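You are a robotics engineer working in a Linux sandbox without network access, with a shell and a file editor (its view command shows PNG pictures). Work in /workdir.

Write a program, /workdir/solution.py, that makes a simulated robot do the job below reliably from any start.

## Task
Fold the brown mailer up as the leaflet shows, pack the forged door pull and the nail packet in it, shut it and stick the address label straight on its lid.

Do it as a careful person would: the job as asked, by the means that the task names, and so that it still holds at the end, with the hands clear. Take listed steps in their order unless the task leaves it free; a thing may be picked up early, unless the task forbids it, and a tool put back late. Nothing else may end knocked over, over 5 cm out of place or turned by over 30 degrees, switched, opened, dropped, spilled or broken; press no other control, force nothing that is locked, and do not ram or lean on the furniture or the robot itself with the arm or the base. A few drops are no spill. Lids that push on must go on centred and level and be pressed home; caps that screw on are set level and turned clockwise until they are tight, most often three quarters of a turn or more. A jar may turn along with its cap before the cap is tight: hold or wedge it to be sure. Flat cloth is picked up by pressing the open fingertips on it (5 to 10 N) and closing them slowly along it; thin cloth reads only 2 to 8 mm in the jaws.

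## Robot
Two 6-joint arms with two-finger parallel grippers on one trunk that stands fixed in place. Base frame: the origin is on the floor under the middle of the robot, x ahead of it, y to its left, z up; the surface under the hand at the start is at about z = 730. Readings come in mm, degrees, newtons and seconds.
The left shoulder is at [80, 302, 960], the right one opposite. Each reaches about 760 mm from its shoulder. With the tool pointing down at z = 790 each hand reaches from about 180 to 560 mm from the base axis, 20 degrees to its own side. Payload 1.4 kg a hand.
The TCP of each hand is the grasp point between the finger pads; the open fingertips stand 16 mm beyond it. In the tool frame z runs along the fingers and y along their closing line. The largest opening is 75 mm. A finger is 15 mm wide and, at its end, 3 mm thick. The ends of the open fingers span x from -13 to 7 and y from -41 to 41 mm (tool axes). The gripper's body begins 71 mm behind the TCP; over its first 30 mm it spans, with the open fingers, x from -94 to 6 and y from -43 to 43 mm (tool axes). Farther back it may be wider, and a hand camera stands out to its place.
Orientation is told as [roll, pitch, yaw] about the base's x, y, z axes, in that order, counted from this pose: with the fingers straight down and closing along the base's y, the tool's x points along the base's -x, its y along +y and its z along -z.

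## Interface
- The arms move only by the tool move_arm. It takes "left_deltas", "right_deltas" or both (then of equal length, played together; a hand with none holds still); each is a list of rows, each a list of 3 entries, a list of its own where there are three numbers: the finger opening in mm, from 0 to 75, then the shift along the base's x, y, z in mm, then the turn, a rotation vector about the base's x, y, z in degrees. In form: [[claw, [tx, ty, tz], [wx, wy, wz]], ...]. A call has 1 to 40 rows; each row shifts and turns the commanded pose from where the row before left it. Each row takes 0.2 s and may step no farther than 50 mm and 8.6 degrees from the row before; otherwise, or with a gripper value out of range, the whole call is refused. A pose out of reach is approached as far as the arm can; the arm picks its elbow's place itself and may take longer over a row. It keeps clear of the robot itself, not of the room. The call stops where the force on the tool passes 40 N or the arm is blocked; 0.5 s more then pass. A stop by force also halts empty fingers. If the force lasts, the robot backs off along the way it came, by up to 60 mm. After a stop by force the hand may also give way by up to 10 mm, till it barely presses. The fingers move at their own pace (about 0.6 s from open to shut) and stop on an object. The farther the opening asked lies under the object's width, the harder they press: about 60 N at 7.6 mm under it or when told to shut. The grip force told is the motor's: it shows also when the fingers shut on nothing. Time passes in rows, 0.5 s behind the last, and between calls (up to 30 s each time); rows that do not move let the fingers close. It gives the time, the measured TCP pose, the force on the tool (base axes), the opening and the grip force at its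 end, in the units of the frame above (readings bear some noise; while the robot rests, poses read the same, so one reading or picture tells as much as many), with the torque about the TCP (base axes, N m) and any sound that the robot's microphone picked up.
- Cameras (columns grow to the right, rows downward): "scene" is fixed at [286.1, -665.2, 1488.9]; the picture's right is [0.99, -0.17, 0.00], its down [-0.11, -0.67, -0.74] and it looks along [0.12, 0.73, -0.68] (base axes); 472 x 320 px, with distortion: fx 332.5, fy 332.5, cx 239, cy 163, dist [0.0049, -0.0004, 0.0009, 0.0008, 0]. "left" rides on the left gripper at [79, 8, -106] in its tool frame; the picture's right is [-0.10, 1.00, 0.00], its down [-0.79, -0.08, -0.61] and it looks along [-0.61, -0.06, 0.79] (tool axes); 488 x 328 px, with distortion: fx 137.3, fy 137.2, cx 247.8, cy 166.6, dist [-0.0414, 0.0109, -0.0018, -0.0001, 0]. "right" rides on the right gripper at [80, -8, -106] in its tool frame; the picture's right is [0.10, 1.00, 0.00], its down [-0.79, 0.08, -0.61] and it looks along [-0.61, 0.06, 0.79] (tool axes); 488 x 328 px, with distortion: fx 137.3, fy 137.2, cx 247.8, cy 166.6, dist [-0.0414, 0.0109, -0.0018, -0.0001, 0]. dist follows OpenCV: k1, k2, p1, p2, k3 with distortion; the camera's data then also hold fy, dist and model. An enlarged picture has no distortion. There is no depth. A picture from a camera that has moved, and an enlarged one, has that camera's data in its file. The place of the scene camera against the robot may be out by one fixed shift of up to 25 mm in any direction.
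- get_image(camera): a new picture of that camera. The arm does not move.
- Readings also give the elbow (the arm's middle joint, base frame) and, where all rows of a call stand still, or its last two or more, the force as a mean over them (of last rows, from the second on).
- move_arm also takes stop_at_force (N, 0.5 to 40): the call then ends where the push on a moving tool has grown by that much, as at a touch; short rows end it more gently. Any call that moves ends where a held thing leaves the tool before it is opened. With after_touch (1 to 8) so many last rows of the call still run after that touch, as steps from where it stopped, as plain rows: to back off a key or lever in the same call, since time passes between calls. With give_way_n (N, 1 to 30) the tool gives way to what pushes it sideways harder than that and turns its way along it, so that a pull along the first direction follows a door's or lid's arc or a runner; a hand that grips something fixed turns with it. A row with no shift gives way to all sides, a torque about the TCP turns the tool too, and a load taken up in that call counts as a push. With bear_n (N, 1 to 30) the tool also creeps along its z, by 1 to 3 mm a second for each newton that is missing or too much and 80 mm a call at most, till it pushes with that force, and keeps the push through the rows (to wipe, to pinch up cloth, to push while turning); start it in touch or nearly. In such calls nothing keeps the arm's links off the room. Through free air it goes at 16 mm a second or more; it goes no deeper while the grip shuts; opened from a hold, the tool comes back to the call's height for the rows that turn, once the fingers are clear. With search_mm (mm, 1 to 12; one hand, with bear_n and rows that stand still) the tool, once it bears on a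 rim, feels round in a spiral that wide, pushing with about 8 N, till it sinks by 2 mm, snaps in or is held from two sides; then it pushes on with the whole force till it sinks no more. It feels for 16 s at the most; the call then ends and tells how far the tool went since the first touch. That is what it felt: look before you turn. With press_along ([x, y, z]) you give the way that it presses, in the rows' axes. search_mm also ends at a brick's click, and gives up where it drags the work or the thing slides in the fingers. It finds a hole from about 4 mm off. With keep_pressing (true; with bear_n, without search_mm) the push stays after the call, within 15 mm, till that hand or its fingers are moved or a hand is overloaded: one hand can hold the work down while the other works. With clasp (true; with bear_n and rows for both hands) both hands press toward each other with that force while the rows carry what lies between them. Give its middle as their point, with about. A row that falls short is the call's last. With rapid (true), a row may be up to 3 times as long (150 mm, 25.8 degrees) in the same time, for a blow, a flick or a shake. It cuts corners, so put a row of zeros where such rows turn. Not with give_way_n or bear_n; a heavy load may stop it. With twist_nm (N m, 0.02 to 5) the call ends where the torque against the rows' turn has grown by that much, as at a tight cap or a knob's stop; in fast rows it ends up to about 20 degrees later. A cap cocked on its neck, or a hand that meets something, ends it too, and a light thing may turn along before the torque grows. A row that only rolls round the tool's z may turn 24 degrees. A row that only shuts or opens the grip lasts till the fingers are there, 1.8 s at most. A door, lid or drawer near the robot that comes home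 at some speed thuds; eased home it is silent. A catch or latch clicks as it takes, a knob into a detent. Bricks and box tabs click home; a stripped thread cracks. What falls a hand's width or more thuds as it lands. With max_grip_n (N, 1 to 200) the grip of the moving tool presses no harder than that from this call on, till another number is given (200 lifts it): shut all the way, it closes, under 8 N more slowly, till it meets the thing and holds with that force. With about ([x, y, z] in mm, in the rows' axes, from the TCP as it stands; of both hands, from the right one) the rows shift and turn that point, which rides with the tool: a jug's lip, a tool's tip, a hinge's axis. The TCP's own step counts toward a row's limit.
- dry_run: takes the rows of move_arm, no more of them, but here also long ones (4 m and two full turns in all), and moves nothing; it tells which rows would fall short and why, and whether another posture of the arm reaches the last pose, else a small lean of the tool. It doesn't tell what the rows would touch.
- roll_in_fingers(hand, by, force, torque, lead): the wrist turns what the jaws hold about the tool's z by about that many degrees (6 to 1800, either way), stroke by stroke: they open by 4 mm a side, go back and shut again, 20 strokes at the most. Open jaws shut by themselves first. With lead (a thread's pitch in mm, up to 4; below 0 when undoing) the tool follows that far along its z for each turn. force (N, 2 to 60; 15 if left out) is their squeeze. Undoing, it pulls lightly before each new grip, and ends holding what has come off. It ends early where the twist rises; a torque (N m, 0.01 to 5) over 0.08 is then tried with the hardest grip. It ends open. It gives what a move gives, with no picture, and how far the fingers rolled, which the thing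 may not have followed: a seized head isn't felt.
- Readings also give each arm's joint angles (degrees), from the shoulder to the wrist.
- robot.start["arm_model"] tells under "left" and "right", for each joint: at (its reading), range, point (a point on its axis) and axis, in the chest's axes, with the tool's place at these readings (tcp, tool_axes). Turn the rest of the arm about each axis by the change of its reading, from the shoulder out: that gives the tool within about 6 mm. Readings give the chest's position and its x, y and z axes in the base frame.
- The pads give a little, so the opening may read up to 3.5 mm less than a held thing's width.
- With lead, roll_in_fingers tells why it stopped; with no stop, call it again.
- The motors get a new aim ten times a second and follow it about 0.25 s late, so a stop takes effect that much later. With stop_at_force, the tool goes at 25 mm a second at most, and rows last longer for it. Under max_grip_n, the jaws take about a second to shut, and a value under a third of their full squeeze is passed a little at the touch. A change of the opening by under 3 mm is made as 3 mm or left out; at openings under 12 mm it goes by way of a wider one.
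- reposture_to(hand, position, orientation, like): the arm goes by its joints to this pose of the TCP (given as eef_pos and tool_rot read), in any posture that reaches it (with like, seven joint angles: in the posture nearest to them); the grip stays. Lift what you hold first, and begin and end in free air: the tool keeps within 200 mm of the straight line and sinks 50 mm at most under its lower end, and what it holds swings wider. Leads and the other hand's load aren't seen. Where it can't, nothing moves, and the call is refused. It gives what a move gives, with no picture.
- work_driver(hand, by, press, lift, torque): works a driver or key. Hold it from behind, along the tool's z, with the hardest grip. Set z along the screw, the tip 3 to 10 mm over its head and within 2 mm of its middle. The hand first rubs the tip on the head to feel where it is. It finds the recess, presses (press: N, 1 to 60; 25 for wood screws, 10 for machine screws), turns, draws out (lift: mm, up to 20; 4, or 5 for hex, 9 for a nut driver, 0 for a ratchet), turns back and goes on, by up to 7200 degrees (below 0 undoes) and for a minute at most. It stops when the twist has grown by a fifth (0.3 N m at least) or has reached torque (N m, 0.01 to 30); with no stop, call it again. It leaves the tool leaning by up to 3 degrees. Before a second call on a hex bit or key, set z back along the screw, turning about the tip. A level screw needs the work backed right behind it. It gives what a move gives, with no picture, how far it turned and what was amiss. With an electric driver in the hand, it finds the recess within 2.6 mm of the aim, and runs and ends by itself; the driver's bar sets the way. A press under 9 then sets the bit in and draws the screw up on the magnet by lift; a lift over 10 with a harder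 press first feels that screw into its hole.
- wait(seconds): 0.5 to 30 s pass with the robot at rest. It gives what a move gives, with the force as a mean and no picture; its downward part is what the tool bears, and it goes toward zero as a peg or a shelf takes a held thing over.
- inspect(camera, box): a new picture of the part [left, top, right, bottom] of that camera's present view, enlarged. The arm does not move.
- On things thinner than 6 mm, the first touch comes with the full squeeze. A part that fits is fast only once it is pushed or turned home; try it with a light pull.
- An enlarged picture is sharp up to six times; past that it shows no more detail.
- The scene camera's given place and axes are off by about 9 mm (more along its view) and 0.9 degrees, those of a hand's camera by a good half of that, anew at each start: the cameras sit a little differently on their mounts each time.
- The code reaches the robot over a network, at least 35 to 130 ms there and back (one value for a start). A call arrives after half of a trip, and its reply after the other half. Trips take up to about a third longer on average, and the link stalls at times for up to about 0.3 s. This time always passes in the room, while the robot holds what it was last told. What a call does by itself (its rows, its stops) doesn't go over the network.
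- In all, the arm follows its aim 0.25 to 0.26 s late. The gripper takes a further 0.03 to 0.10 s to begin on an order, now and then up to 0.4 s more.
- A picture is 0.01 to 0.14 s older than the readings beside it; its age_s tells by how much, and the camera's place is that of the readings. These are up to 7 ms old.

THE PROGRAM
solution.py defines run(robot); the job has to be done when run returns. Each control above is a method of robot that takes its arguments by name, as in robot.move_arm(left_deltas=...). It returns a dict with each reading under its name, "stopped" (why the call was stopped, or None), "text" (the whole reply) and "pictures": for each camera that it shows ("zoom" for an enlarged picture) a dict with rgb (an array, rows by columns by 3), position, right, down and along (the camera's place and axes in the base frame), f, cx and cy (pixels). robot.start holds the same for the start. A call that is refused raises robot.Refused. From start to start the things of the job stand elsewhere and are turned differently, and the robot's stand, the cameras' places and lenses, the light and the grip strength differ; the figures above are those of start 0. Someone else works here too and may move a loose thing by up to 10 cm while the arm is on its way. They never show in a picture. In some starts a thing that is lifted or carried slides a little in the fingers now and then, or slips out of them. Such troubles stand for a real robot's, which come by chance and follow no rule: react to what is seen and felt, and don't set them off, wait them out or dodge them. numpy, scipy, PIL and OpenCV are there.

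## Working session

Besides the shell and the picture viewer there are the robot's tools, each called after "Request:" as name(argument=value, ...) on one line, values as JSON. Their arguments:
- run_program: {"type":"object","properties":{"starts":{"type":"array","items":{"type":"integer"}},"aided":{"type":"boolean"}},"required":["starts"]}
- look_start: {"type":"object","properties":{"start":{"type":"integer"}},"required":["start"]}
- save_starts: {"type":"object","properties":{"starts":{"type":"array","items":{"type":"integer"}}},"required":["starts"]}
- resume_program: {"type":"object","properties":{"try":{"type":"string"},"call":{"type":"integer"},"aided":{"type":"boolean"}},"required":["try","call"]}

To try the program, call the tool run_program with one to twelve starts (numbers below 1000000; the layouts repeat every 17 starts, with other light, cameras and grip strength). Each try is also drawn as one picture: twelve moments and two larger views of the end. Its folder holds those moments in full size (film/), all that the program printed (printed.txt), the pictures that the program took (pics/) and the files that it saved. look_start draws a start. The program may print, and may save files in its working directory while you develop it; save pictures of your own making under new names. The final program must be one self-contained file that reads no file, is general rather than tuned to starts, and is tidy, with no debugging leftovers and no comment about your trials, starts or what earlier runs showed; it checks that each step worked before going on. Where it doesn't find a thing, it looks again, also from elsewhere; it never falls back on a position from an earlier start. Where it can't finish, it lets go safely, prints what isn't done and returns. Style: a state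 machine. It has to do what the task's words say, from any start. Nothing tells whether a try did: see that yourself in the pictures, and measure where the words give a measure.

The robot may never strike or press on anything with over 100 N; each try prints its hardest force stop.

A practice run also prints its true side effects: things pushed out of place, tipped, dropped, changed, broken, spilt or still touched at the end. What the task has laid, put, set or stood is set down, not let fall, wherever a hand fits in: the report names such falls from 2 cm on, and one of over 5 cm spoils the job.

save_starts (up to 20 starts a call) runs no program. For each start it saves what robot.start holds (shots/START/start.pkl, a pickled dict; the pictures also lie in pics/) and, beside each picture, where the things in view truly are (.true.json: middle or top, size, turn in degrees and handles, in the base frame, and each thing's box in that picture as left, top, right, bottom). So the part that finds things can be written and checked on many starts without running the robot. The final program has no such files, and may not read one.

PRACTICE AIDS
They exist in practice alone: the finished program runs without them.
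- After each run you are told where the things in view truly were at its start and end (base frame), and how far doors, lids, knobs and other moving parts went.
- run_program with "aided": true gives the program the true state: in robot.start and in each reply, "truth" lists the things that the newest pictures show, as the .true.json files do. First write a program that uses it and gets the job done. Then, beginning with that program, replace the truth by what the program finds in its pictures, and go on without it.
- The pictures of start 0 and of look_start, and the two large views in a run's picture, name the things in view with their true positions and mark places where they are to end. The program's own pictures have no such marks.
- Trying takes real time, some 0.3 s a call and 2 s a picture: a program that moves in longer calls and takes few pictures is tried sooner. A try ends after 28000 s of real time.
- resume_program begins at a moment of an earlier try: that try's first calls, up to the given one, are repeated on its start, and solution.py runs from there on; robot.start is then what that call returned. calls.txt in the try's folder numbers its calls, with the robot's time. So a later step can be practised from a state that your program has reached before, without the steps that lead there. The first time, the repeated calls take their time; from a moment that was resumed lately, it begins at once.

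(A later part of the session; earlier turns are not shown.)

```bash
cd /workdir && cat src/x_hands.py src/y_job.py
```

```text
# ---------------------------------------------------------------- what all steps share

# Where a hand looks from at first: x, y (toward its own side), height, lean ahead and aside, and camera side.
SURVEY = [(330, 170, 290, -20, 0, 180), (400, 330, 290, -15, 0, 100), (360, 300, 160, -35, 45, -135),
          (360, 240, 130, -10, 30, -90), (380, 60, 160, -20, 50, -120), (280, -40, 240, -40, 20, -165),
          (420, -40, 130, -50, -20, -165), (380, 80, 130, -5, -15, 120), (440, 20, 160, -15, 50, 30),
          (260, 100, 160, 25, 55, 135), (330, 480, 220, -10, 0, 120)]
REST = (340, 520, 230, -10, 15, 120)
# Small panels far from the middle, by which the flat blank is dragged.
DRAG_POINTS = np.r_[both((110, 80), (110, -80), (170, 0), (98, 168), (30, 232), (50, -80)), [(0, -78)]]
# For each thing to pack: its y in the box, the fingertips' height on it, the opening, its width in the jaws, and
# the lean that keeps the hand off the lid.
Packing = namedtuple('Packing', 'y height claw width tilt')
PACKING = {'packet': Packing(19, 4, 58, 35.7, -14), 'pull': Packing(-22, 13, 40, 9.3, 0)}


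def aloft(hand, x, y, z, ahead, aside, cam):
    return Place(ZERO, 0).goal((x, SIDE[hand] * y, z), (ahead, SIDE[hand] * aside), SIDE[hand] * cam, 75)


class Worker:
    """Looks, lets go, and moves the mailer and the loose things about. `mirror` tells the side that is worked on."""

    def __init__(self, robot):
        self.rig = Rig(robot)
        self.eyes = Eyes(self.rig)
        self.bench = self.tracker = None
        self.mirror, self.packed, self.views = 1, [], []
        self.posts = {hand: (None, ZERO) for hand in HANDS}

    def hinge(self, name):
        return name.replace('*', '+' if self.mirror > 0 else '-')

    def angle(self, name):
        return self.tracker.shape[AT[self.hinge(name)]]

    def lid_lean(self):
        return self.angle('back') + self.angle('lid') - 90

    def place(self):
        return Place(self.tracker.shape, self.tracker.shape[2], self.mirror)

    def look(self, expected=(), slide=8):
        """Sees how the mailer stands. `expected` names the hinges that have moved, with their likely angles."""
        self.views = self.tracker.look({self.hinge(name): angle for name, angle in dict(expected).items()}, slide)
        self.map_obstacles()
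        return self.place()

    def map_obstacles(self, without=None):
        self.rig.obstacles = cKDTree(np.r_[self.bench.points(without), self.tracker.points()])

    def watch(self, expected=(), slide=8):
        """Takes both hands back to where they see the whole mailer, and looks."""
        for name, angle in dict(expected).items():
            self.tracker.shape[AT[self.hinge(name)]] = angle
        self.map_obstacles()
        points = self.tracker.points()
        middle = (points.min(0) + points.max(0)) / 2
        far = 215 + 0.55 * norm(points - middle).max()
        for hand in sorted(HANDS, key=lambda h: SIDE[h] * self.rig.tip(h)[1]):
            goal, target = self.posts[hand]
            if goal is not self.rig.goal[hand] or norm(target - middle) > 25:
                self.face(hand, middle, far, 115 * SIDE[hand])
                self.posts[hand] = self.rig.goal[hand], middle
        return self.look(expected, slide)

    def face(self, hand, *sight):
        """Takes an idle hand to where it sees a point."""
        try:
            self.rig.travel(hand, self.eyes.vantage(hand, *sight))
        except Trouble:
            self.retire(OTHER[hand])
            self.rig.travel(hand, self.eyes.vantage(hand, *sight))

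    def let_go(self):
        """Opens both hands a little, and draws those that are near something back the way they point."""
        rig = self.rig
        for hand in sorted(HANDS, key=lambda h: rig.goal[h].push.any()):
            p, R = rig.pose(hand)
            here = Goal(p, R, min(75, rig.width(hand) + 18 * (rig.width(hand) > 1)), ZERO, ZERO)
            rig.go(hand, here, here, max_grip_n=200)
            if rig.gaps(hand, rig.joints(hand)[None], here.claw)[0, 1:4].min() < 0:
                rig.go(hand, here.shifted(-45 * R[:, 2] + 15 * UP), speed=12)
            rig.cargo[hand] = np.zeros((0, 3))

    def station(self, stage, *mirrors):
        """Brings the mailer to a place that suits a stage; gives the hand that works and the other."""
        for attempt in range(12):
            self.watch(slide=25 if attempt else 8)
            shape = self.tracker.shape
            options = [(mirror, *self.bench.stations(stage, mirror, shape)) for mirror in mirrors]
            self.mirror, places, merit, blocked = max(options, key=lambda option: option[2].max())
            mirrors = [self.mirror]
            best = merit.argmax() if merit[0] < merit.max() - 2 - 0.3 * attempt else 0
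            legs, in_way = self.bench.way(shape, places[best]) if best else ([places[:1]], [])
            in_way += [name for name in blocked if blocked[name][best]]
            if in_way:
                swept = carried(np.concatenate(legs), rim_of(shape)).reshape(-1, 3)
                self.transfer(in_way[0], lambda: self.bench.parking(in_way[0], swept))
            elif best:
                path = legs[0] if norm((legs[0][-1] - legs[0][0]) / (12, 12, 3)) > 1 else legs[1]
                (self.carry if self.angle('front') > 45 else self.drag)(path)
            else:
                return hands_of(stage, self.mirror)
        raise Trouble('the mailer does not get to its place')

    def drag(self, path):
        """Slides the flat blank along as much of a path as two fingertips can take it."""
        rig = self.rig
        points = carried(path, np.c_[DRAG_POINTS, np.full(len(DRAG_POINTS), TABLE + 2)])
        things, axes, leeway, balls = cKDTree(self.bench.points()), {}, {}, {}
        for hand, arm in rig.arms.items():
            axes[hand] = Rz(azimuth(arm.shoulder - points)) @ Place(ZERO, 0).goal(ZERO, lean=(4, 0)).R
            leeway[hand], balls[hand] = posture(arm, points - axes[hand] @ vec(1, 0, 16), axes[hand], 0)
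            leeway[hand] = np.min([leeway[hand] - 5, clearance(things, balls[hand], RADII) - 6,
                                   points[..., 0] - self.bench.edge - 5], 0)
        spread = norm(DRAG_POINTS[:, None] - DRAG_POINTS)
        worst = np.minimum.accumulate(np.minimum(np.minimum(leeway['left'][:, :, None], leeway['right'][:, None]),
                                                 apart(balls['left'][:, :, None], balls['right'][:, None]) - 14))
        count = (worst > 0).sum(0) * (spread > 150)
        pair = np.unravel_index((count + worst[-1].clip(0, 10) / 20 + spread.clip(0, 270) / 300).argmax(), count.shape)
        if count[pair] < 2:
            raise Trouble('no hold on the blank')
        ways = {h: [Goal(p, R, 0, vec(1, 0, 16), ZERO) for p, R in zip(points[:count[pair], k], axes[h][:, k])]
                for h, k in zip(HANDS, pair)}
        self.approach({h: way[0].shifted(50 * UP) for h, way in ways.items()})
        rig.press({h: way[0] for h, way in ways.items()}, 17)
        rig.move({h: [b._replace(push=10 * unit(b.p - a.p) + rig.goal[h].push) for a, b in zip(way, way[1:])]
                  for h, way in ways.items()}, speed=10)
        rig.move({h: [way[-1].shifted(z * UP) for z in (6, 50)] for h, way in ways.items()})
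        self.tracker.shape[:3] = path[0] + 0.88 * (path[count[pair] - 1] - path[0])

    def carry(self, path):
        """Takes the box by its front wall along as much of a path as one hand can."""
        rig, things = self.rig, cKDTree(self.bench.points())
        z, claw = (28, 34) if self.packed else (14, 44)
        grips = [dict(x=x, lean=lean, cam=cam, wall=self.angle('front'))
                 for x in (0, -30, 30) for lean in (10, -10, 25, -25) for cam in (0, 180)]
        origin, choices = Place(ZERO, 0), []
        for hand, arm in rig.arms.items():
            low, high = ([posture(arm, *poses_at(path, [clamp(origin, height, **grip) for grip in grips]))
                          for height in (z, 85)])
            leeway = np.minimum(low[0], clearance(things, low[1], RADII) - 8)
            worst = np.minimum(np.minimum.accumulate(leeway), np.minimum(high[0], high[0][0]))
            choices += [(k + min(worst[k, g], 12) / 13 - g / 300, hand, grips[g], k) for k, g in np.argwhere(worst > 2)]
        _, hand, grip, last = max(choices, key=lambda choice: choice[0], default=(0, None, None, 0))
        if not last:
            raise Trouble('no hold on the box')
        places = [Place(place, place[2]) for place in path[:last + 1]]
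        self.retire(OTHER[hand])
        self.take_wall(hand, places[0], z, claw, **grip)
        rig.go(hand, *[clamp(P, z, **grip).shifted(3 * UP) for P in places], clamp(places[-1], z, **grip),
               speed=15, spin=5)
        self.tracker.shape[:3] = path[last]
        self.leave_wall(hand, places[-1], z, claw, **grip)

    def approach(self, goals):
        """Takes one idle hand or both to their goals. The other hand makes room if need be."""
        def room(hand):
            end = self.rig.arms[hand].reading(goals[hand])
            return self.rig.gaps(hand, end[None], goals[hand].claw)[0, -1]

        for hand in sorted(goals, key=room, reverse=True):
            if room(hand) < 0 and self.rig.goal[OTHER[hand]] is not goals.get(OTHER[hand]):
                self.retire(OTHER[hand])
            self.rig.travel(hand, goals[hand])

    def retire(self, hand):
        self.rig.travel(hand, aloft(hand, *REST))

    def take_wall(self, hand, P, z, claw, **grip):
        self.approach({hand: clamp(P, 85, claw, **grip)})
        self.rig.go(hand, clamp(P, 62, claw, **grip))
        self.rig.go(hand, clamp(P, z, claw, **grip), speed=12)
        if not 1 < self.rig.grip(hand, 0) < 6:
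            raise Trouble('the front wall is not in the jaws')

    def leave_wall(self, hand, P, z, claw, **grip):
        self.rig.go(hand, clamp(P, z, **grip), speed=5)
        self.rig.grip(hand, claw - 4)
        self.rig.go(hand, clamp(P, 85, claw - 4, **grip))

    def views_of(self, hand, target, far, sides):
        """Pictures of a point from these azimuths, counted toward the hand's own side."""
        views = []
        for side in sides:
            self.face(hand, target, far, side * SIDE[hand], 68)
            views.append(self.eyes.take(hand))
        return views

    def spot(self, name):
        """Finds a loose thing from close by: where it was last seen, or else where a look all round shows it."""
        for near in (True, False, True):
            last = self.bench.places[name]
            hand = 'left' if last.xy[1] > 0 else 'right'
            if near:
                place = seek(self.views_of(hand, last.origin + 15 * UP, 200, (150, 100)), name, last.xy, (150, 150))
            else:
                place = seek([view for h in HANDS for y in (100, 350) for view in self.views_of(
                    h, vec(420, SIDE[h] * y, TABLE), 320, (160, 100))], name, *WHOLE_BENCH)
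            if place:
                self.bench.places[name] = place
                self.map_obstacles()
                if near:
                    return hand, place
        raise Trouble(f'the {name} is not found')

    def transfer(self, name, where, into_box=False):
        """Picks a loose thing up and sets it down at the place that `where` gives."""
        rig, (_, height, claw, width, tilt) = self.rig, PACKING[name]
        hand, found = self.spot(name)
        self.retire(OTHER[hand])
        self.map_obstacles(without=name)
        target, tilt = where(), tilt * into_box

        def pick(z, claw=0):
            return Place(found.xy, found.yaw + flip).goal((0, 0, height + z), (lean, 0), cam, claw)

        def lay(z, claw=0):
            return target.goal((0, 0, height + CARD * into_box + width / 2 * sin(-tilt) + z), (lean, tilt), cam, claw)

        options, goals = grid((0, 180), (0, 180), span(30, 10)), []
        for flip, cam, lean in options:
            goals += [pick(0), pick(75), lay(0), lay(75)]
        leeway, balls = posture(rig.arms[hand], np.array([g.tcp() for g in goals]), np.array([g.R for g in goals]), claw)
        room = np.minimum(leeway, clearance(rig.obstacles, balls[:, 10:], RADII[10:])).reshape(-1, 4).min(1)
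        flip, cam, lean = options[(room.clip(None, 12) - abs(options[:, 2]) / 10).argmax()]
        rig.travel(hand, pick(62, 75))
        again = seek([self.eyes.take(hand)], name, found.xy, (110, 110))
        if again and norm(again.xy - found.xy) > 12:
            self.bench.places[name] = again
            raise Trouble(f'the {name} has been moved')
        rig.go(hand, pick(32, claw))
        rig.go(hand, pick(0, claw), speed=10)
        if abs(rig.grip(hand, 0) - width) > 4:
            raise Trouble(f'the {name} is not in the jaws')
        rig.cargo[hand] = (outline_of(name, found)[::4] - pick(0).tcp()) @ pick(0).R
        rig.go(hand, pick(72), speed=15)
        rig.travel(hand, lay(72))
        self.eyes.take(hand), self.eyes.take(OTHER[hand])
        rig.go(hand, lay(10), speed=10)
        rig.go(hand, lay(-1.5), speed=3)
        if abs(rig.width(hand) - width) > 4:
            raise Trouble(f'the {name} has slipped out of the jaws')
        rig.cargo[hand] = np.zeros((0, 3))
        self.bench.places[name] = target
        rig.grip(hand, width + 13)
        rig.go(hand, lay(75, width + 13), speed=15)


# ---------------------------------------------------------------- the job

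ATTEMPTS = 3


class Job(Worker):
    """The state machine. Each state looks first, does what is left of its step, checks it and names the next."""

    FIRST = 'survey'
    attempt = 0

    def survey(self):
        rig, eyes, views = self.rig, self.eyes, []
        unseen = grid(np.arange(150, 800, 20), span(600, 20), [0])
        unseen[:, 2] = TABLE + np.maximum(np.where(unseen[:, 1] < -40, 80, 35), 2 * (unseen[:, 0] - 540)).clip(0, 330)
        rig.obstacles = cKDTree(unseen)
        rig.travel('right', aloft('right', *SURVEY[1]))
        for hand in HANDS:
            for pose in SURVEY:
                rig.travel(hand, aloft(hand, *pose))
                views.append(eyes.take(hand))
        if not eyes.calibrate([*views, eyes.take('scene')], 3):
            raise Trouble('the flat blank is not found')
        views = [eyes.locate(view) for view in views]
        places = {name: seek(views, name, *WHOLE_BENCH) for name in THINGS}
        for name, place in places.items():
            if not place:
                raise Trouble(f'the {name} is not found')
        self.bench, self.tracker = Bench(rig, views, places), Tracker(eyes)
        return 'curl_lid'

    def curl_lid(self):
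        """Lifts the lid's edge by friction. The set that this leaves in its fold lets the blank be rocked."""
        rig, (front, back) = self.rig, self.station('walls', 1, -1)
        P, push = self.place(), (21, 27, 16)[self.attempt % 3]
        self.approach({front: lid_root(P, 50), back: lid_edge(P, 0, 12).shifted(50 * UP)})
        P = self.look()
        rig.press({front: lid_root(P, 2)}, 24)
        rig.press({back: lid_edge(P, 0, 7)}, 8)
        log('tip', P.local(rig.tip(back)), P.local(rig.tip(front)), rig.goal[back].push, rig.goal[front].push)
        against = lid_edge(P, 0, push=push)
        rig.go(back, against._replace(push=against.push + rig.goal[back].push), speed=3)
        rig.go(back, against, lid_edge(P, 3, push=push), speed=0.8)
        rig.go(back, *[lid_edge(P, angle, push=push) for angle in range(9, 55, 9)], speed=7)
        log('tip', P.local(rig.tip(back)))
        rig.go(back, lid_edge(P, 52, 30), lid_edge(P, 52, 80), speed=15)
        rig.go(front, lid_root(P, 50))
        self.watch({'lid': 17})
        if self.angle('lid') < 8:
            raise Trouble('the lid has not lifted')
        return 'front_wall'

    def angles(self):
        return dict(zip(NAMES[1:], self.tracker.shape[3:]))

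    def front_wall(self):
        rig, (front, back) = self.rig, hands_of('walls', self.mirror)
        P = self.watch()
        if self.angle('front') < 45:
            self.approach({front: poke(P, -135, 40, -55, x=24), back: poke(P, 170, 80, 10)})
            rig.press({back: poke(P, 170, 2, 10)}, 14)
            rig.go(front, poke(P, -120, 7, -55, x=24), poke(P, -76, 7, -55, x=24), speed=10)
            rig.go(back, poke(P, 170, 50, 10), poke(P, 22, 60, 40, x=24), speed=20)
            rig.press({back: poke(P, 22, 2, 40, x=24)}, 22)
            P = self.look({'front': 28})
            log('tip', P.local(rig.tip(front)))
            if self.angle('front') < 10:
                raise Trouble('no finger has got under the front wall')
            rig.follow(front, [on_wall(P, -1, 30, angle, 55, 24) for angle in (25, 38, 50, 62)], every=1)
        else:
            self.approach({front: poke(P, -105, 60, -50, x=24), back: poke(P, 22, 60, 40, x=24)})
            rig.press({back: poke(P, 22, 2, 40, x=24)}, 22)
            rig.go(front, poke(P, -105, 20, -50, x=24), on_wall(P, -1, 32, self.angle('front') - 15, 50, 24))
        P = self.crease(front, 'front', 24)
        rig.go(front, on_wall(P, -1, 40, 140, 25, 24), on_wall(P, -1, 40, 115, 35, 24), poke(P, -70, 50, -45, x=24),
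               poke(P, -90, 80, -45, x=24), speed=10)
        rig.go(back, poke(P, 25, 20, 40, x=24), poke(P, 90, 110, 40, x=24))
        self.watch({'front': 90})
        if self.angle('front') < 84:
            raise Trouble('the front wall does not stay upright')
        return 'raise_lid'

    def crease(self, hand, wall, x):
        """Folds a long wall far over and holds it there, so that it springs back to upright."""
        sense, P = 1 if wall == 'back' else -1, self.place()
        self.rig.follow(hand, [on_wall(P, sense, *step, x) for step in (
            (32, 76, 50), (33, 90, 47), (35, 105, 42), (37, 120, 35), (39, 132, 28), (40, 140, 24))], limit=22, every=1, again=1)
        P = self.look({wall: 138})
        self.rig.follow(hand, [on_wall(P, sense, 41, angle, 23, x) for angle in (140, 148, 156, 162, 164, 164)],
                        speed=4, limit=25, every=1, pause=1.5, onward=True)
        self.rig.wait(8)
        return P

    def raise_lid(self):
        """Pulls the lid and the back wall up by the tuck flap, which gives the back wall's fold a first set."""
        rig, (front, back) = self.rig, hands_of('walls', self.mirror)
        P = self.watch()
        self.approach({front: poke(P, 5, 80, -20), back: tuck_edge(P, 268, 70, 35, 50)})
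        rig.press({front: poke(P, 5, 2, -20)}, 25)
        rig.go(back, tuck_edge(P, 266, 30, 35, 50), tuck_edge(P, 262, 7, 38, 50), tuck_edge(P, 238, 6, 45, 50), speed=10)
        rig.goal[back] = rig.goal[back]._replace(tip=vec(1, 0, 16))
        if not 1 < rig.grip(back, 0) < 6:
            raise Trouble('the tuck flap is not in the jaws')
        length = norm(P.local(rig.tip(back))[1:] - (208, 16))
        rig.go(back, *[lid_raised(P, angle, length, 12) for angle in (12, *range(20, 91, 10))], speed=12)
        rig.wait(3)
        rig.go(back, lid_raised(P, 70, length))
        rig.grip(back, 50)
        rig.go(back, tuck_edge(P, 150, 200, 25, 50))
        rig.go(front, poke(P, 2, 15, -20), poke(P, -20, 80, -24))
        self.watch({'back': 40, 'lid': 5})
        if self.angle('back') < 22:
            raise Trouble('the back wall has not risen')
        return 'back_wall'

    def back_wall(self):
        rig, (front, back) = self.rig, hands_of('walls', self.mirror)
        P = self.watch()
        self.approach({front: poke(P, 5, 80, -20), back: poke(P, 215, 70, 50)})
        rig.press({front: poke(P, 5, 2, -20)}, 25)
        rig.go(back, poke(P, 160, 25, 55), poke(P, 100, 14, 55), speed=20)
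        rig.follow(back, [on_wall(P, 1, 36, angle, 55) for angle in (40, 55, 70, 85)])
        rig.follow(back, [on_wall(P, 1, 40, *step) for step in ((100, 50), (112, 48), (124, 45), (134, 42))],
                   limit=22, again=1)
        rig.wait(4)
        rig.go(back, *[on_wall(P, 1, 40, *step) for step in ((110, 48), (85, 50), (58, 52))], speed=12)
        rig.go(front, poke(P, 2, 15, -22), poke(P, -22, 75, -28), poke(P, -75, 75, -30), speed=20)
        P = self.look({'back': 72, 'lid': -8})
        rig.go(front, poke(P, -75, 30, -32))
        rig.press({front: poke(P, -59, 0, -32)}, 18)
        P = self.crease(back, 'back', 0)
        rig.go(back, *[on_wall(P, 1, *step) for step in ((42, 145, 25), (40, 125, 40), (38, 105, 50))],
               poke(P, 80, 35, 50), speed=10)
        rig.move({back: [poke(P, 130, 30, 55), poke(P, 170, 45, 52)],
                  front: [poke(P, -64, 10, -32), poke(P, -90, 50, -30)]}, speed=20)
        self.watch({'back': 90, 'lid': -10}, 15)
        if self.angle('back') < 83:
            raise Trouble('the back wall does not stay upright')
        self.mirror = -1
        return 'ears'

    def hold_box(self, hand, z=14, claw=44, push=12):
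        """Takes the front wall, sets it upright and holds the box down by it."""
        P = self.place()
        self.take_wall(hand, P, z, claw, wall=self.angle('front'))
        self.rig.go(hand, clamp(P, z, wall=91), clamp(P, z, push=push, wall=91), speed=5, spin=3)
        return self.look({'front': 90})

    def ears(self):
        rig, (work, hold) = self.rig, self.station('side', self.mirror)
        P = self.hold_box(hold)
        for wall, sense in (('front', -1), ('back', 1)):
            stand, start = self.angle(wall), self.angle(wall + ' ear*') - 22
            if start > 55:
                continue
            ear = lambda angle, radius=38: on_ear(P, wall, stand, angle, radius)
            if sense < 0:
                rig.travel(work, ear(start).shifted(70 * UP))
            else:
                rig.travel(work, by_ear(P, wall, (175, 60, 90)))
                rig.go(work, ear(start + 15, 75).shifted(8 * UP), ear(start, 55))
            rig.go(work, ear(start))
            rig.follow(work, [ear(angle) for angle in [*np.arange(start + 25, 50, 22), 65, 85]], every=3)
            rig.follow(work, [ear(angle) for angle in (100, 115, 130, 145)], again=1)
            rig.wait(9)
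            rig.go(work, *[ear(angle) for angle in (120, 100, 75, 55)], by_ear(P, wall, (140, 25 * sense, 25)), speed=12)
            rig.go(work, by_ear(P, wall, (165, 25 * sense, 110)))
            P = self.look({wall + ' ear*': 85})
        self.leave_wall(hold, P, 14, 44)
        self.watch()
        if min(self.angle('front ear*'), self.angle('back ear*')) < 70:
            raise Trouble('an ear does not stay in')
        return 'side_wall'

    def side_wall(self):
        rig, (work, hold) = self.rig, self.station('side', self.mirror)
        P = self.hold_box(hold)
        rig.travel(work, on_side(P, 215, 45, 45, 0, -12))
        rig.go(hold, clamp(P, wall=86, lean=-33).shifted(22 * UP), speed=10)
        rig.go(work, on_side(P, 205, 12, 50, 0, -12), on_side(P, 172, 10, 55, 0, -12), speed=10)
        rig.go(hold, clamp(P, wall=91), clamp(P, push=15, wall=91), speed=6, spin=3)
        P = self.look({'outer*': 8, 'top*': 4, 'inner*': 4})
        rig.follow(work, [on_side(P, *arc(88.2, 1, 84, angle, 4), 50) for angle in (20, 35, 50, 65, 78, 90)])

        def over(angle, lean):
            return on_side(P, 86 - 30 * sin(angle) + 4 * cos(angle), 54 + 30 * cos(angle) + 2 * sin(angle), lean, 54)

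        rig.go(work, over(0, 45), speed=4)
        rig.follow(work, [over(*step) for step in ((20, 42), (40, 38), (60, 34), (80, 30))])
        rig.follow(work, [over(95, 24), over(110, 18)])
        rig.go(work, on_side(P, 56, 34, 8, 54), on_side(P, 60, 18, 0, 50), speed=4)
        P = self.look({'outer*': 90, 'top*': 70, 'inner*': 85})
        clicks = rig.clicks
        rig.go(work, astride_side(P, 11, 32), speed=3)
        rig.go(work, astride_side(P, 10, 22), astride_side(P, 13, 0), astride_side(P, 15, 0), speed=2)
        rig.wait(8)
        rig.go(work, astride_side(P, 14, 0), speed=1, max_grip_n=8)
        rig.wait(1)
        for z, push in ((11, 10), (8, 15), (6, 18)):
            rig.go(work, astride_side(P, z, 0, push), speed=1)
        rig.go(work, astride_side(P, 7, 0), speed=1, max_grip_n=3)
        rig.wait(1)
        rig.grip(work, 40)
        rig.go(work, astride_side(P, 25, 40), astride_side(P, 68, 40), speed=10, max_grip_n=200)
        log('clicks', rig.clicks - clicks)
        rig.go(work, on_side_top(P, 75))
        rig.go(work, on_side_top(P, 61), speed=5)
        rig.go(work, on_side_top(P, 56, 6), on_side_top(P, 55, 14), on_side_top(P, 55, 22), speed=2)
        rig.go(work, on_side_top(P, 80), speed=10)
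        self.leave_wall(hold, P, 14, 44)
        self.watch({'outer*': 90, 'top*': 88, 'inner*': 92, 'front ear*': 90, 'back ear*': 90, 'front': 90, 'back': 90})
        if rig.clicks == clicks:
            raise Trouble('the side wall has not clicked home')
        self.mirror = -self.mirror
        return 'ears' if self.mirror > 0 else 'pack'

    def pack(self):
        name = next(name for name in PACKING if name not in self.packed)
        self.station('wing', self.mirror)
        self.transfer(name, lambda: Place(self.place().world((0, PACKING[name].y, 0)), self.place().yaw), True)
        del self.bench.places[name]
        self.packed.append(name)
        return 'pack' if len(self.packed) < len(PACKING) else 'wing'

    def wing(self):
        rig, (work, hold) = self.rig, self.station('wing', self.mirror)
        P = self.hold_box(hold, 28, 34, 10)
        lid, wing = self.lid_lean(), self.angle('wing*')
        if wing < 45:
            rig.travel(work, wing_grip(P, lid, wing, 44, 50))
            rig.go(work, wing_grip(P, lid, wing, 44), speed=12)
            if not 1 < rig.grip(work, 0) < 6:
                raise Trouble('the wing is not in the jaws')
            rig.go(work, *[wing_grip(P, -4, angle, 0) for angle in (20, 40, 60, 80, 100, 118)], speed=10)
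            rig.wait(5)
            rig.go(work, *[wing_grip(P, -4, angle, 0) for angle in (100, 80, 68)], speed=10)
            rig.grip(work, 24)
            rig.go(work, wing_grip(P, -4, 68, 24, 36), speed=15)
            P = self.look({'wing*': 65, 'lid': -4})
            lid = self.lid_lean()
            rig.go(work, wing_clip(P, lid, 135, 36, 9))
        else:
            rig.travel(work, wing_clip(P, lid, 135, 36, 9))
        rig.go(work, wing_clip(P, lid, 100, 36, 9), wing_clip(P, lid, 72, 36, 9), speed=8)
        rig.go(work, wing_clip(P, lid, 66, 28, 2), wing_clip(P, lid, 46, 26, 2), speed=5)
        rig.go(work, wing_clip(P, lid, 44, 12, 2), speed=2)
        rig.wait(4)
        rig.go(work, *[wing_clip(P, lid, *step) for step in ((44, 28, 4), (70, 34, 7), (135, 40, 9))], speed=8)
        self.leave_wall(hold, P, 28, 34)
        self.watch({'wing*': 95, 'lid': lid})
        if self.angle('wing*') < 88:
            raise Trouble('a wing does not stay in')
        self.mirror = -self.mirror
        return 'wing' if self.mirror > 0 else 'tuck'

    def tuck(self):
        rig, (work, hold) = self.rig, self.station('tuck', 1, -1)
        P = self.hold_box(hold, 28, 34, 10)
        lid, tuck = self.lid_lean(), self.angle('tuck')
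        rig.travel(work, tuck_grip(P, lid, tuck, 44, aside=90))
        rig.go(work, tuck_grip(P, lid, tuck, 44), speed=12)
        if not 1 < rig.grip(work, 0) < 6:
            raise Trouble('the tuck flap is not in the jaws')
        rig.go(work, *[tuck_grip(P, *step, 0) for step in ((-8, 30), (-12, 60), (-14, 80), (-15, 95))], speed=10)
        rig.wait(6)
        rig.go(work, tuck_grip(P, -12, 75, 0), tuck_grip(P, -10, 55, 0), speed=10)
        rig.grip(work, 24)
        rig.go(work, tuck_grip(P, -10, 55, 24, 60), speed=15)
        self.leave_wall(hold, P, 28, 34)
        self.watch({'tuck': 55, 'lid': -8})
        if self.angle('tuck') < 42:
            raise Trouble('the tuck flap does not stay bent')
        return 'shut'

    def shut(self):
        rig, (work, hold) = self.rig, self.station('shut', 1, -1)
        P, lid, tuck = self.place(), self.lid_lean(), self.angle('tuck')
        self.approach({work: on_tuck(P, lid, tuck, 25, 25)})
        rig.go(work, on_tuck(P, lid, tuck, 4, 25), speed=8)
        rig.follow(work, [on_tuck(P, *step, 4) for step in ((5, 57), (18, 59), (30, 61), (40, 64))], speed=10)
        rig.follow(work, [on_tuck(P, 48, 68, 3), on_tuck(P, 52, 74, 3)])
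        P = self.look({'lid': 52, 'tuck': 72})
        rig.travel(hold, backstop(P, 90, 45))
        rig.press({hold: backstop(P, 67, 0)}, 18)
        rig.follow(work, [on_tuck(P, *step) for step in ((55, 84), (57, 94), (58, 102))], speed=5, again=1)
        P = self.look({'lid': 58, 'tuck': 98}, 12)
        rig.follow(work, [on_tuck(P, 59, 106), on_tuck(P, 60, 114)], speed=5, limit=30, again=2)
        P = self.look({'lid': 60, 'tuck': 112})
        bias = rig.goal[work].p - on_tuck(P, 60, 114).p
        rig.go(work, *[on_tuck(P, *step).shifted(bias) for step in ((65, 114), (70, 112), (74, 110))], speed=3)
        rig.go(work, *[on_lid(P, *step) for step in ((76, 3), (82, 5), (90, 6), (90, 14))], speed=3)
        rig.go(hold, backstop(P, 75, 10), backstop(P, 90, 50), speed=20)
        rig.wait(8)
        rig.go(work, on_lid(P, 70), on_lid(P, 70).shifted(30 * UP))
        self.watch({'lid': 90, 'tuck': 90, 'wing+': 90, 'wing-': 90})
        if self.angle('lid') < 85:
            raise Trouble('the lid does not stay shut')
        return 'done'

    def step(self, state):
        """Runs a state; after a trouble it lets go, looks afresh and names the same state again."""
        try:
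            following = getattr(self, state)()
        except (Trouble, self.rig.robot.Refused) as trouble:
            log('TROUBLE', state, trouble)
            print(f'{state}: {trouble}')
            self.attempt += 1
            if self.attempt >= ATTEMPTS:
                raise
            self.let_go()
            return state
        self.attempt = 0
        return following
```

```bash
cd /workdir && cat src/h_things.py src/j_plan.py
```

```text
# ---------------------------------------------------------------- finding the other things

# A patch is a level rounded rectangle on a thing: its middle, its half sizes, the radius added to them, the mix
# of brightness, redness and yellowness that is about 1 more inside it, and its sides (-x, +x, -y, +y) that show.
Patch = namedtuple('Patch', 'middle half radius mix sides')
# A thing has patches, the least score that counts, the weakest side's part in that score, and a bounding box.
Thing = namedtuple('Thing', 'patches least strict low high')
WHOLE_BENCH = (420, 0), (260, 540)
THINGS = {
    'pull': Thing([Patch((-48, 0, 3), (0, 0), 14, (-2, 0, 0), (0, 2, 3)), Patch((48, 0, 3), (0, 0), 14, (-2, 0, 0), (1, 2, 3)),
                   Patch((0, 0, 21), (40, 0), 5, (-2, 0, 0), (2, 3))], 0.55, 0, (-67, -15, 0), (67, 15, 30)),
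    'packet': Thing([Patch((0, 0, 18), (37.5, 18), 0, (2.5, -8, 3), (0, 1, 2, 3))], 0.56, 0.5, (-38, -18, 0), (38, 18, 18)),
    'label': Thing([Patch((0, 0, 75), (44.5, 22.5), 0, (1.3, -1, -1), (0, 1, 2, 3)),
                    Patch((0, 60, 75), (59, 56), 0, (-0.5, -2, -2), (0, 1, 3))], 0.4, 0, (-60, -23, 0), (60, 120, 76))}


def mosaic(views, points):
    """Brightness, redness and yellowness against the wood's at these points: the median of the views that see them."""
    layers = []
    for view in views:
        seen = sample(np.dstack([view.light, view.red, view.yellow, view.depth]), view.pixels(points))
        sight = view.position - points
        far = norm(sight)
        good = (seen[..., 3] > far) & (far < 650) & (sight[..., 2] > 0.3 * far)
        layers.append(np.where(good[..., None], seen[..., :3] - view.wood, np.nan))
    layers = np.sort(layers, 0)
    count = np.isfinite(layers).sum(0)
    return np.take_along_axis(layers, np.stack([(count - 1) // 2, count // 2]), 0).mean(0)


def plane(xs, ys, height):
    return grid(xs, ys, [TABLE + height]).reshape(len(xs), len(ys), 3)


def open_bench(views, xs, ys):
    """From 0 to 1: how far what lies round each of these points looks like the bench or like card."""
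    light, red, yellow = np.moveaxis(mosaic(views, plane(xs, ys, 0)), -1, 0)
    plain = (red + yellow > -0.06) & (red < 0.16) & (light > -0.65) & (light < 0.3)
    share, seen = (ndimage.gaussian_filter(1.0 * cells, 40 / (xs[1] - xs[0])) for cells in (plain, np.isfinite(light)))
    return np.clip((share / seen.clip(0.01) - 0.45) / 0.25, 0, 1)


def find(views, name, xs, ys, yaws, floor=0, weight=1):
    """The place among these that looks most like a thing, and how well it does, from 0 to 1."""
    patches, strict, cell = THINGS[name].patches, THINGS[name].strict, xs[1] - xs[0]
    images = [mosaic(views, plane(xs, ys, floor + patch.middle[2])) @ patch.mix for patch in patches]
    scores, weakest = np.zeros((len(yaws), len(xs), len(ys))), np.ones((len(yaws), len(xs), len(ys)))
    for patch, image in zip(patches, images):
        seen, image = np.isfinite(image).astype(np.float32), np.nan_to_num(image).astype(np.float32)
        offsets = span(norm(vec(*patch.middle[:2])) + norm(vec(*patch.half)) + patch.radius + 12, cell)
        for score, least, yaw in zip(scores, weakest, yaws):
            local = (plane(offsets, offsets, 0) @ Rz(yaw) - patch.middle)[..., :2]
            beyond = abs(local) - patch.half
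            outside = norm(beyond.clip(0)) + beyond.max(-1).clip(None, 0) - patch.radius
            band = outside * np.exp(-0.5 * (outside / (1.5 + cell)) ** 2)
            side = np.where(beyond[..., 0] > beyond[..., 1], local[..., 0] > 0, 2 + (local[..., 1] > 0))
            for k in patch.sides:
                kernels = [(sign * band * (side == k)).clip(0).astype(np.float32) for sign in (-1, 1)]
                (inner, a), (outer, b) = ([cv2.filter2D(values, -1, kernel / kernel.sum(), borderType=cv2.BORDER_CONSTANT)
                                           for values in (image, seen)] for kernel in kernels)
                contrast, share = np.tanh(inner / a.clip(0.01) - outer / b.clip(0.01)), np.minimum(a, b)
                score += contrast * share
                np.minimum(least, 0.5 + (contrast - 0.5) * share, out=least)
    scores = weight * ((1 - strict) * scores / sum(len(patch.sides) for patch in patches) + strict * weakest)
    turned, i, j = np.unravel_index(scores.argmax(), scores.shape)
    return Place((xs[i], ys[j]), yaws[turned]), scores.max()


def seek(views, name, middle, reach):
    """Searches a part of the bench for a thing; gives its place, or None."""
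    xs, ys = (at + span(far, 4) for at, far in zip(middle, reach))
    turns, weight = (360, 1) if name == 'label' else (180, open_bench(views, xs, ys))
    rough, score = find(views, name, xs, ys, np.arange(0, turns, 7.5), weight=weight)
    if score < THINGS[name].least:
        return None
    xs, ys = (at + span(140 if name == 'label' else 85, 1) for at in rough.xy)
    return find(views, name, xs, ys, rough.yaw + span(8, 1))[0]


def outline_of(name, place):
    """Points that fill a thing."""
    low, high = THINGS[name].low, THINGS[name].high
    return place.world(grid(*[np.linspace(a, b, int((b - a) / 9) + 2) for a, b in zip(low, high)]))


def furniture(views, feeder):
    """Points that fill whatever stands at the back of the bench. It is taken to rise steeply from its foot."""
    cells = plane(np.arange(480, 820, 5), np.arange(-650, 650, 5), 0)
    _, red, yellow = np.moveaxis(mosaic(views, cells), -1, 0)
    foreign = (red + yellow < -0.17) & (norm(feeder.local(cells)[..., :2] - (0, 85)) > 150)
    behind = np.maximum.accumulate(ndimage.binary_opening(foreign, np.ones((3, 9))), 0).cumsum(0) * 5.0
    return np.concatenate([cells[(behind > 0) & (behind > z / 2)] + z * UP for z in range(0, 340, 12)])


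def near_edge(views):
    """The x at which the bench begins."""
    xs = np.arange(330, 130, -4)
    seen = mosaic(views, plane(xs, np.r_[-480:-200:8, 250:530:8], 0))
    wooden = (norm(seen[..., 1:]) < 0.05) & (abs(seen[..., 0] - seen[:5, :, 0].mean(0)) < 0.25)
    share = wooden.sum(1) / np.maximum(np.isfinite(seen[..., 0]).sum(1), 1)
    return xs[np.minimum.accumulate(share > 0.6 * share[:8].mean()).sum() - 1]


# ---------------------------------------------------------------- where to work

# A stage's poses, the yaw that suits it, and the hand that works, with the place's mirror at 1.
Stage = namedtuple('Stage', 'poses yaw hand')
STAGES = {'walls': Stage(wall_poses, -180, 'left'), 'side': Stage(side_poses, -90, 'right'),
          'wing': Stage(wing_poses, -90, 'right'), 'tuck': Stage(tuck_poses, -90, 'right'),
          'shut': Stage(shut_poses, -90, 'right')}


def hands_of(stage, mirror):
    hand = STAGES[stage].hand
    return (hand, OTHER[hand])[::mirror]


def carried(places, points):
    """Points given for the mailer at the origin, with the mailer at each of these places (x, y, yaw)."""
    return points @ inverse(Rz(places[..., 2])) + places[..., None, :] * [1, 1, 0]


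def poses_at(places, goals):
    return (carried(places, np.array([goal.tcp() for goal in goals])),
            Rz(places[:, None, 2]) @ np.array([goal.R for goal in goals]))


def posture(arm, p, R, claw=40):
    """The leeway that an arm has from its limits and from the trunk in these poses, and the balls that cover it."""
    q, room = arm.solve(p, R)
    read = 2 * q - arm.bent(q, arm.errors)
    balls = arm.cover(read, claw)
    trunk = (np.maximum(balls[..., 0] - 165, balls[..., 2] - 960) - RADII).min(-1)
    return np.minimum(np.minimum(room, arm.room(read)) - 3, trunk / 2), arm.cover(q, claw)


def apart(balls, others):
    return (norm(balls[..., :, None, :] - others[..., None, :, :]) - RADII[:, None] - RADII).min((-1, -2))


def clearance(tree, points, radii=0):
    return (tree.query(points, distance_upper_bound=85)[0].clip(0, 85) - radii).min(-1)


def rim_of(shape):
    return placed(np.r_[0, 0, 0, shape[3:]], RIM_PANEL[::3], RIM[::3])


def assess(rig, stage, mirror, shape, places, trees):
    """The arms' least leeway through a stage at each place, and how far it all keeps from each tree's points."""
    pairs = STAGES[stage].poses(Place(ZERO, 0, mirror))
    leeways, balls = zip(*[posture(rig.arms[hand], *poses_at(places, goals))
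                           for hand, goals in zip(hands_of(stage, mirror), zip(*pairs))])
    rim = carried(places, rim_of(shape))
    return (np.min(leeways, (0, 2)), apart(*balls).min(1),
            [np.minimum(clearance(tree, rim), clearance(tree, np.concatenate(balls, 1), RADII).min(1)) for tree in trees])


class Bench:
    """What stands on the bench, and where there is room to work."""

    def __init__(self, rig, views, places):
        self.rig, self.places, self.edge = rig, places, near_edge(views)
        self.furniture = furniture(views, places['label'])

    def fixed(self):
        return np.r_[self.furniture, outline_of('label', self.places['label'])]

    def loose(self):
        return {name: outline_of(name, place) for name, place in self.places.items() if name != 'label'}

    def points(self, without=None):
        return np.concatenate([self.fixed(), *[points for name, points in self.loose().items() if name != without]])

    def stations(self, stage, mirror, shape):
        """Places for a stage, the present one first; the merit of each; and which loose things are in its way."""
        fixed, loose = cKDTree(self.fixed()), self.loose()
        usual = vec(380, 40, STAGES[stage].yaw if mirror > 0 else 180 - STAGES[stage].yaw)
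        places = usual + grid(np.arange(-60, 81, 20), np.arange(-180, 281, 20), span(48, 8))
        pairs = STAGES[stage].poses(Place(ZERO, 0, mirror))
        for hand, goals in zip(hands_of(stage, mirror), zip(*pairs)):
            places = places[self.rig.arms[hand].solve(*poses_at(places, goals))[1].min(1) > 2]
        places = np.r_[[shape[:3]], places[clearance(fixed, carried(places, rim_of(shape))) > 8]]
        leeway, gap, (free, *others) = assess(self.rig, stage, mirror, shape, places,
                                              [fixed, *map(cKDTree, loose.values())])
        blocked = {name: room < 12 for name, room in zip(loose, others)}
        footing = carried(places, grid((-60, 60), (-54, 54), [0]))[..., 0].min(1) - self.edge + 5
        odd = np.hypot(norm((places - usual)[:, :2]) / 60, wrap(places - usual)[:, 2] / 12)
        far = np.hypot(norm((places - shape[:3])[:, :2]) / 150, wrap(places - shape[:3])[:, 2] / 45)
        merit = np.min([leeway, (free - 8) / 2, footing], 0).clip(None, 10) + gap.clip(None, 8) / 2 - odd - far
        return places, merit - 3 * sum(blocked.values()), blocked

    def way(self, shape, end):
        """Two straight legs that take the mailer to a place, and the loose things that lie in their way."""
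        start, rim = shape[:3], rim_of(shape)
        fixed, loose = cKDTree(self.fixed()), {name: cKDTree(points) for name, points in self.loose().items()}
        detours = grid(span(125, 25), span(175, 25), span(45, 15))
        vias = between(start, end).mean(0) + detours[np.argsort(norm(detours * (1, 1, 3)))]
        least = min(12, clearance(fixed, carried(np.stack([start, end]), rim)).min() - 3)
        vias = vias[(vias[:, 0] > max(self.edge + 40, 270)) & (clearance(fixed, carried(vias, rim)) > least)]
        ways = []
        for via in [end, *vias[:150]]:
            legs = between(start, via), between(via, end)
            swept = carried(np.concatenate(legs), rim)
            if clearance(fixed, swept).min() > least:
                ways.append((legs, [name for name, tree in loose.items() if clearance(tree, swept[2:]).min() < 9]))
                if not ways[-1][1] or len(ways) > 25:
                    break
        if not ways:
            raise Trouble('no way to move the mailer')
        return min(ways, key=lambda way: len(way[1]))

    def parking(self, name, swept):
        """A place to the side for a loose thing, away from these points."""
        side = np.sign(self.places[name].xy[1])
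        places = grid(np.arange(self.edge + 90, 520, 20), side * np.arange(400, 561, 20), [0])
        outline = carried(places, outline_of(name, Place(ZERO, 0))[::5])
        room = np.minimum(clearance(cKDTree(self.points(without=name)), outline), clearance(cKDTree(swept), outline))
        return Place(places[(room + abs(places[:, 1]) / 8 - abs(places[:, 0] - 360) / 30).argmax()], 0)


def between(start, end):
    """Places along the straight way from one to another."""
    step = np.r_[(end - start)[:2], wrap(end[2] - start[2])]
    return start + np.linspace(0, 1, int(norm(step / (12, 12, 3))) + 2)[:, None] * step
```

```bash
cd /workdir && tail -48 dev/x_job.py; sed -n 1,200p dev/h.py
```

```text
        rig.go(H, stop(75, 10), stop(85, 60), P.goal((-160, 60, 130), lean=(-35, 0), cam=180), speed=20)
        rig.wait(8); rig.go(W, top(70), P.goal((0, -30, 110), lean=(25, -5), claw=50), P.goal((160, -40, 130), lean=(25, -5), claw=50)); say(s, 'free'); rig.wait(20); say(s, 'later')
        return 'label'
def swing(g, P, point, axis, a):
    R = turn(P.axes @ vec(*axis) * a * P.mirror); o = P.world(point); return g._replace(p=o + R @ (g.p - o), R=R @ g.R, push=R @ g.push)
def pinch(L, at, d, tilt, flip, claw, out=0):
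    R = L.axes @ Rz(d) @ Rx(-90 - tilt) @ Rz(180 * flip)
    return Goal(L.world(at) - out * R[:, 2], R, claw, vec(1, 0, 16), np.zeros(3))
def peek(s, tag, c, half=90, hand='right'):
    rig = s.rig; p = rig.robot.scene; X = vec(*c) - p['position']; z = X @ p['along']; w = p['f'] * half / z; H, W = p['rgb'].shape[:2]; h = w * H / W
    u = np.clip(p['cx'] + p['f'] * (X @ p['right']) / z, w, W - w); v = np.clip(p['cy'] + p['f'] * (X @ p['down']) / z, h, H - h); rig.robot.tag = tag
    rig.robot.inspect(camera='scene', box=[int(u - w), int(v - h), int(u + w), int(v + h)]); rig.robot.inspect(camera=hand, box=[146, 70, 346, 204])
    t = rig.robot.truth['address label']; print('#', rig.robot.n, tag, t['centre'], t['yaw'], t['tilt'], t['size'], t['foot_top_z'], 'tip', rig.tip(hand), 'F', rig.force(hand), rig.width(hand))
def label(s):
    rig, R = s.rig, 'right'; t = rig.robot.truth['address label']; L = Place(t['centre'], t['yaw']); s.d, s.tilt, s.x = d, tilt, x = 55, 28, 32
    B = s.box()
    for f in (0, 1): print(f, fits(rig, {R: [pinch(L, (x, -12, 75), d, tilt, f, 0), pinch(B, (x, -12, 56), d, tilt, f, 0)]}), pinch(L, (0, 0, 0), d, tilt, f, 0).R[:, 0] @ L.axes)
    s.f = f = int(pinch(L, (0, 0, 0), d, tilt, 1, 0).R[:, 0] @ L.axes[:, 1] < 0)
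    g = lambda y, claw, z=75: pinch(L, (x, y, z), d, tilt, f, claw)
    rig.go(R, g(-70, 24, 110), g(-45, 24, 73)); peek(s, 'near', t['centre'])
    rig.go(R, g(-12, 24, 73), speed=8); peek(s, 'in', t['centre'])
    rig.grip(R, 0); peek(s, 'grip', t['centre'])
    rig.go(R, g(-22, 0, 78), speed=3); peek(s, 'pull', t['centre'])
    rig.go(R, g(-55, 0, 90), speed=5); peek(s, 'off', t['centre'])
    return 'lay_label'
Job.label = label
def lay_label(s):
    rig, R, L = s.rig, 'right', 'left'; B = s.box(); gam = 25; off = np.zeros(2); dyaw = 0
    def g(h, claw=0, out=0, back=0):
        Q = Place(B.world((0, -2, 0))[:2] + off, B.yaw + dyaw); M = Q.axes @ Ry(-gam) @ Rx(-6) @ Rz(s.d) @ Rx(-90) @ Rz(180 * s.f)
        return Goal(Q.world((s.x + back, -11, 53 + h)) - out * M[:, 2], M, claw, vec(1, 0, 16), np.zeros(3))
    print(fits(rig, {R: [g(50), g(4)]}))
    rig.go(R, g(75, back=60), g(48)); peek(s, 'over', B.world((0, 0, 53)), 120)
    for _ in range(2):
        t = rig.robot.truth['address label']; dyaw += wrap(B.yaw - t['yaw']); off += B.world((2, -2, 0))[:2] - t['centre'][:2]; rig.go(R, g(46), speed=5); peek(s, 'aim', B.world((0, 0, 53)), 120)
    for h, back in ((30, 0), (18, 3), (6, 5)):
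        rig.go(R, g(h, back=back), speed=3); peek(s, f'h{h}', B.world((0, 0, 53)), 120)
    dab = lambda x, z, push=0, claw=24: B.goal((x, -2, z), lean=(-30, 0), cam=180, claw=claw, push=(0, 0, -push))
    rig.go(L, dab(-60, 100), dab(-25, 70)); rig.go(L, dab(-25, 56), dab(-25, 55, 8), speed=4); peek(s, 'dab', B.world((0, 0, 53)), 120)
    rig.go(L, dab(-25, 64), dab(0, 64), dab(0, 56), dab(0, 55, 8), speed=5); peek(s, 'dab', B.world((0, 0, 53)), 120)
    rig.go(R, g(10, 10, back=5), speed=2); peek(s, 'open', B.world((0, 0, 53)), 120)
    rig.go(R, g(10, 10, 15, back=5), speed=3); peek(s, 'out15', B.world((0, 0, 53)), 120)
    rig.go(R, g(10, 10, 45, back=5), speed=4); peek(s, 'out45', B.world((0, 0, 53)), 120)
    rig.go(R, g(40, 10, 110, back=5))
    for x in (14, 26, 38, -12, -38):
        rig.go(L, rig.goal[L]._replace(p=rig.goal[L].p + 14 * UP, push=np.zeros(3)), dab(x, 68), speed=8); rig.go(L, dab(x, 56), dab(x, 55, 8), speed=4)
    rig.go(L, dab(-38, 70), dab(-160, 130)); peek(s, 'done', B.world((0, 0, 53)), 120); say(s, 'end')
Job.lay_label = lay_label


# ================= dev harness (not part of the final program) =================
import pickle, traceback, os, time
HOOK = True; RIG = []
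np.set_printoptions(precision=1, suppress=True, linewidth=200)
class Pk(pickle.Pickler):
    def persistent_id(s, o):
        if isinstance(o, Spy): return '@'
        if isinstance(o, type) and globals().get(o.__name__) is o: return o.__name__
class Unpk(pickle.Unpickler):
    spy = None
    def persistent_load(s, k): return s.spy if k == '@' else globals()[k]
def short(name): return name.replace('brown mailer ', '')
class Spy:
    def __init__(s, robot):
        s.r = robot; s.start = robot.start; s.Refused = robot.Refused; s.n = 0; s.truth = {}; s.log = []; s.looks = []; s.moves = []; s.truth0 = None; s.last = robot.start; s.tag = ''; s.note(robot.start); s.out = open('trace.txt', 'w')
    def note(s, r):
        for t in r.get('truth', []): s.truth[short(t['name'])] = t
        if s.tag in ('', 'survey'): s.truth0 = s.truth.get('brown mailer')
    def __getattr__(s, name):
        f = getattr(s.r, name)
        def call(**k):
            s.n += 1; cmd = dict(RIG[0].command) if RIG else None; r = f(**k)
            if name == 'move_arm': s.moves.append(dict(n=s.n, cmd=cmd, k=k, tag=s.tag, r={a: b for a, b in r.items() if a not in ('pictures', 'truth', 'text')}))
            if r.get('pictures'):
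                s.note(r); s.log.append(dict(n=s.n, tag=s.tag, cam=k.get('camera'), pic=list(r['pictures'].values())[0], truth=r.get('truth'), all=dict(s.truth), state={a: b for a, b in s.last.items() if a not in ('pictures', 'truth', 'text', 'arm_model')}))
            elif 't' in r:
                s.last = r; fr = [f for f in traceback.extract_stack() if f.filename == traceback.extract_stack()[-1].filename and JOB0 < f.lineno < JOB1]
                print(s.n, f"{r['t']:.0f}s", name, '/'.join(f'{f.name}:{f.lineno - JOB0}' for f in fr[-2:]), *[f"{h[0]}F{np.round(r[h + '_wrist_force']).astype(int)} g{r[h + '_gripper_width']}" for h in HANDS], r.get('heard', ''), r['stopped'] or '', file=s.out, flush=True)
            return r
        return call
def log(*a): print(*a, file=SPY.out, flush=True)
TRUE = {'front': 'front wall', 'back': 'back wall', 'lid': 'lid', 'tuck': 'tuck flap'}
for mark, sd in (('+', 'right'), ('-', 'left')): TRUE.update({k + mark: f'{sd} {v}' for k, v in {'front ear': 'front ear', 'back ear': 'back ear', 'wing': 'lid wing', 'outer': 'outer wall', 'top': 'wall top', 'inner': 'inner wall'}.items()})
def true_shape(T, gauge):
    A, B = gauge; t = T['brown mailer']
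    return np.r_[B.world(A.local(t['centre']))[:2], wrap(t['yaw'] + B.yaw - A.yaw), [T.get(TRUE[n], {}).get('now', 0) for n in NAMES[1:]]]
def brief(shape): return f'({shape[0]:.0f},{shape[1]:.0f},{shape[2]:.0f}) ' + ' '.join(f"{''.join(w[0] for w in n.split())}{n[-1] if n[-1] in '+-' else n[1]}{shape[AT[n]]:.0f}" for n in NAMES[1:] if abs(shape[AT[n]]) > 2.5)
REAL = getattr(Tracker, 'estimate', None)
def estimate(self, views, expected, slide):
    if not hasattr(self, 'gauge'): t = SPY.truth0; self.gauge = Place(t['centre'], t['yaw']), Place(self.eyes.flat(), self.eyes.flat()[2])
    true = true_shape(SPY.truth, self.gauge); fr = [f for f in traceback.extract_stack() if JOB0 < f.lineno < JOB1 and f.filename == traceback.extract_stack()[-1].filename]
    SPY.looks.append(dict(n=SPY.n, where='/'.join(f'{f.name}:{f.lineno - JOB0}' for f in fr[1:-1]), before=self.shape.copy(), expected=expected, slide=slide, true=true, tilt=SPY.truth['brown mailer']['tilt'], unknowns=self.eyes.unknowns, wood=self.eyes.wood, loads=[v.load for v in views]))
    got = true if TRUTH else REAL(self, views, expected, slide); miss = np.r_[(got - true)[:2], wrap(got - true)[2:]]
    log(f'#{SPY.n}', fr[-2].name, brief(true), '' if TRUTH else 'ERR ' + brief(miss)); return got
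if HOOK: Tracker.estimate = estimate
def save(job, state):
    with open(f'ck_{SPY.n}.pkl', 'wb') as f: Pk(f).dump(dict(job=job, state=state, n=SPY.n, truth=SPY.truth, start={k: v for k, v in SPY.start.items() if k != 'truth'}))
    log(f'== {state} @{SPY.n} cpu {time.process_time() - T0:.0f}')
def load(path, spy=None):
    with open(path, 'rb') as f: u = Unpk(f); u.spy = spy; return u.load()
def run(robot):
    global SPY, T0
    SPY = spy = Spy(robot); T0 = time.process_time(); w0 = time.time(); state = None
    try:
        if RESUME:
            ck = load(f'/workdir/runs/{RESUME[0]}/ck_{RESUME[1]}.pkl', spy); job, state = ck['job'], ck['state']
            spy.n, spy.truth, spy.start = ck['n'], ck['truth'], ck['start']; spy.tag = state; spy.truth0 = ck['truth']['brown mailer']; spy.last = job.rig.state
            for f in os.listdir(f'/workdir/runs/{RESUME[0]}'):
                if f.startswith('ck_') and int(f[3:-4]) <= spy.n: open(f, 'wb').write(open(f'/workdir/runs/{RESUME[0]}/{f}', 'rb').read())
        else:
            job = Job(spy); state = job.FIRST
        RIG.append(job.rig)
        while state and state not in (STOP, 'done'):
            save(job, state); spy.tag = state; state = job.step(state)
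        save(job, state)
    except Exception as e:
        t = ''.join(traceback.format_exception(e)[-3:]) if not isinstance(e, Trouble) else f'TROUBLE #{spy.n} {state}: {e} {[(f.name, f.lineno - JOB0) for f in traceback.extract_tb(e.__traceback__) if JOB0 < f.lineno < JOB1]}'
        print(t); log(t)
    finally:
        print(f'{state} @{spy.n} cpu {time.process_time() - T0:.0f} wall {time.time() - w0:.0f}'); pickle.dump(spy.log, open('log.pkl', 'wb')); pickle.dump(spy.moves, open('moves.pkl', 'wb')); pickle.dump(spy.looks, open('looks.pkl', 'wb'))
```

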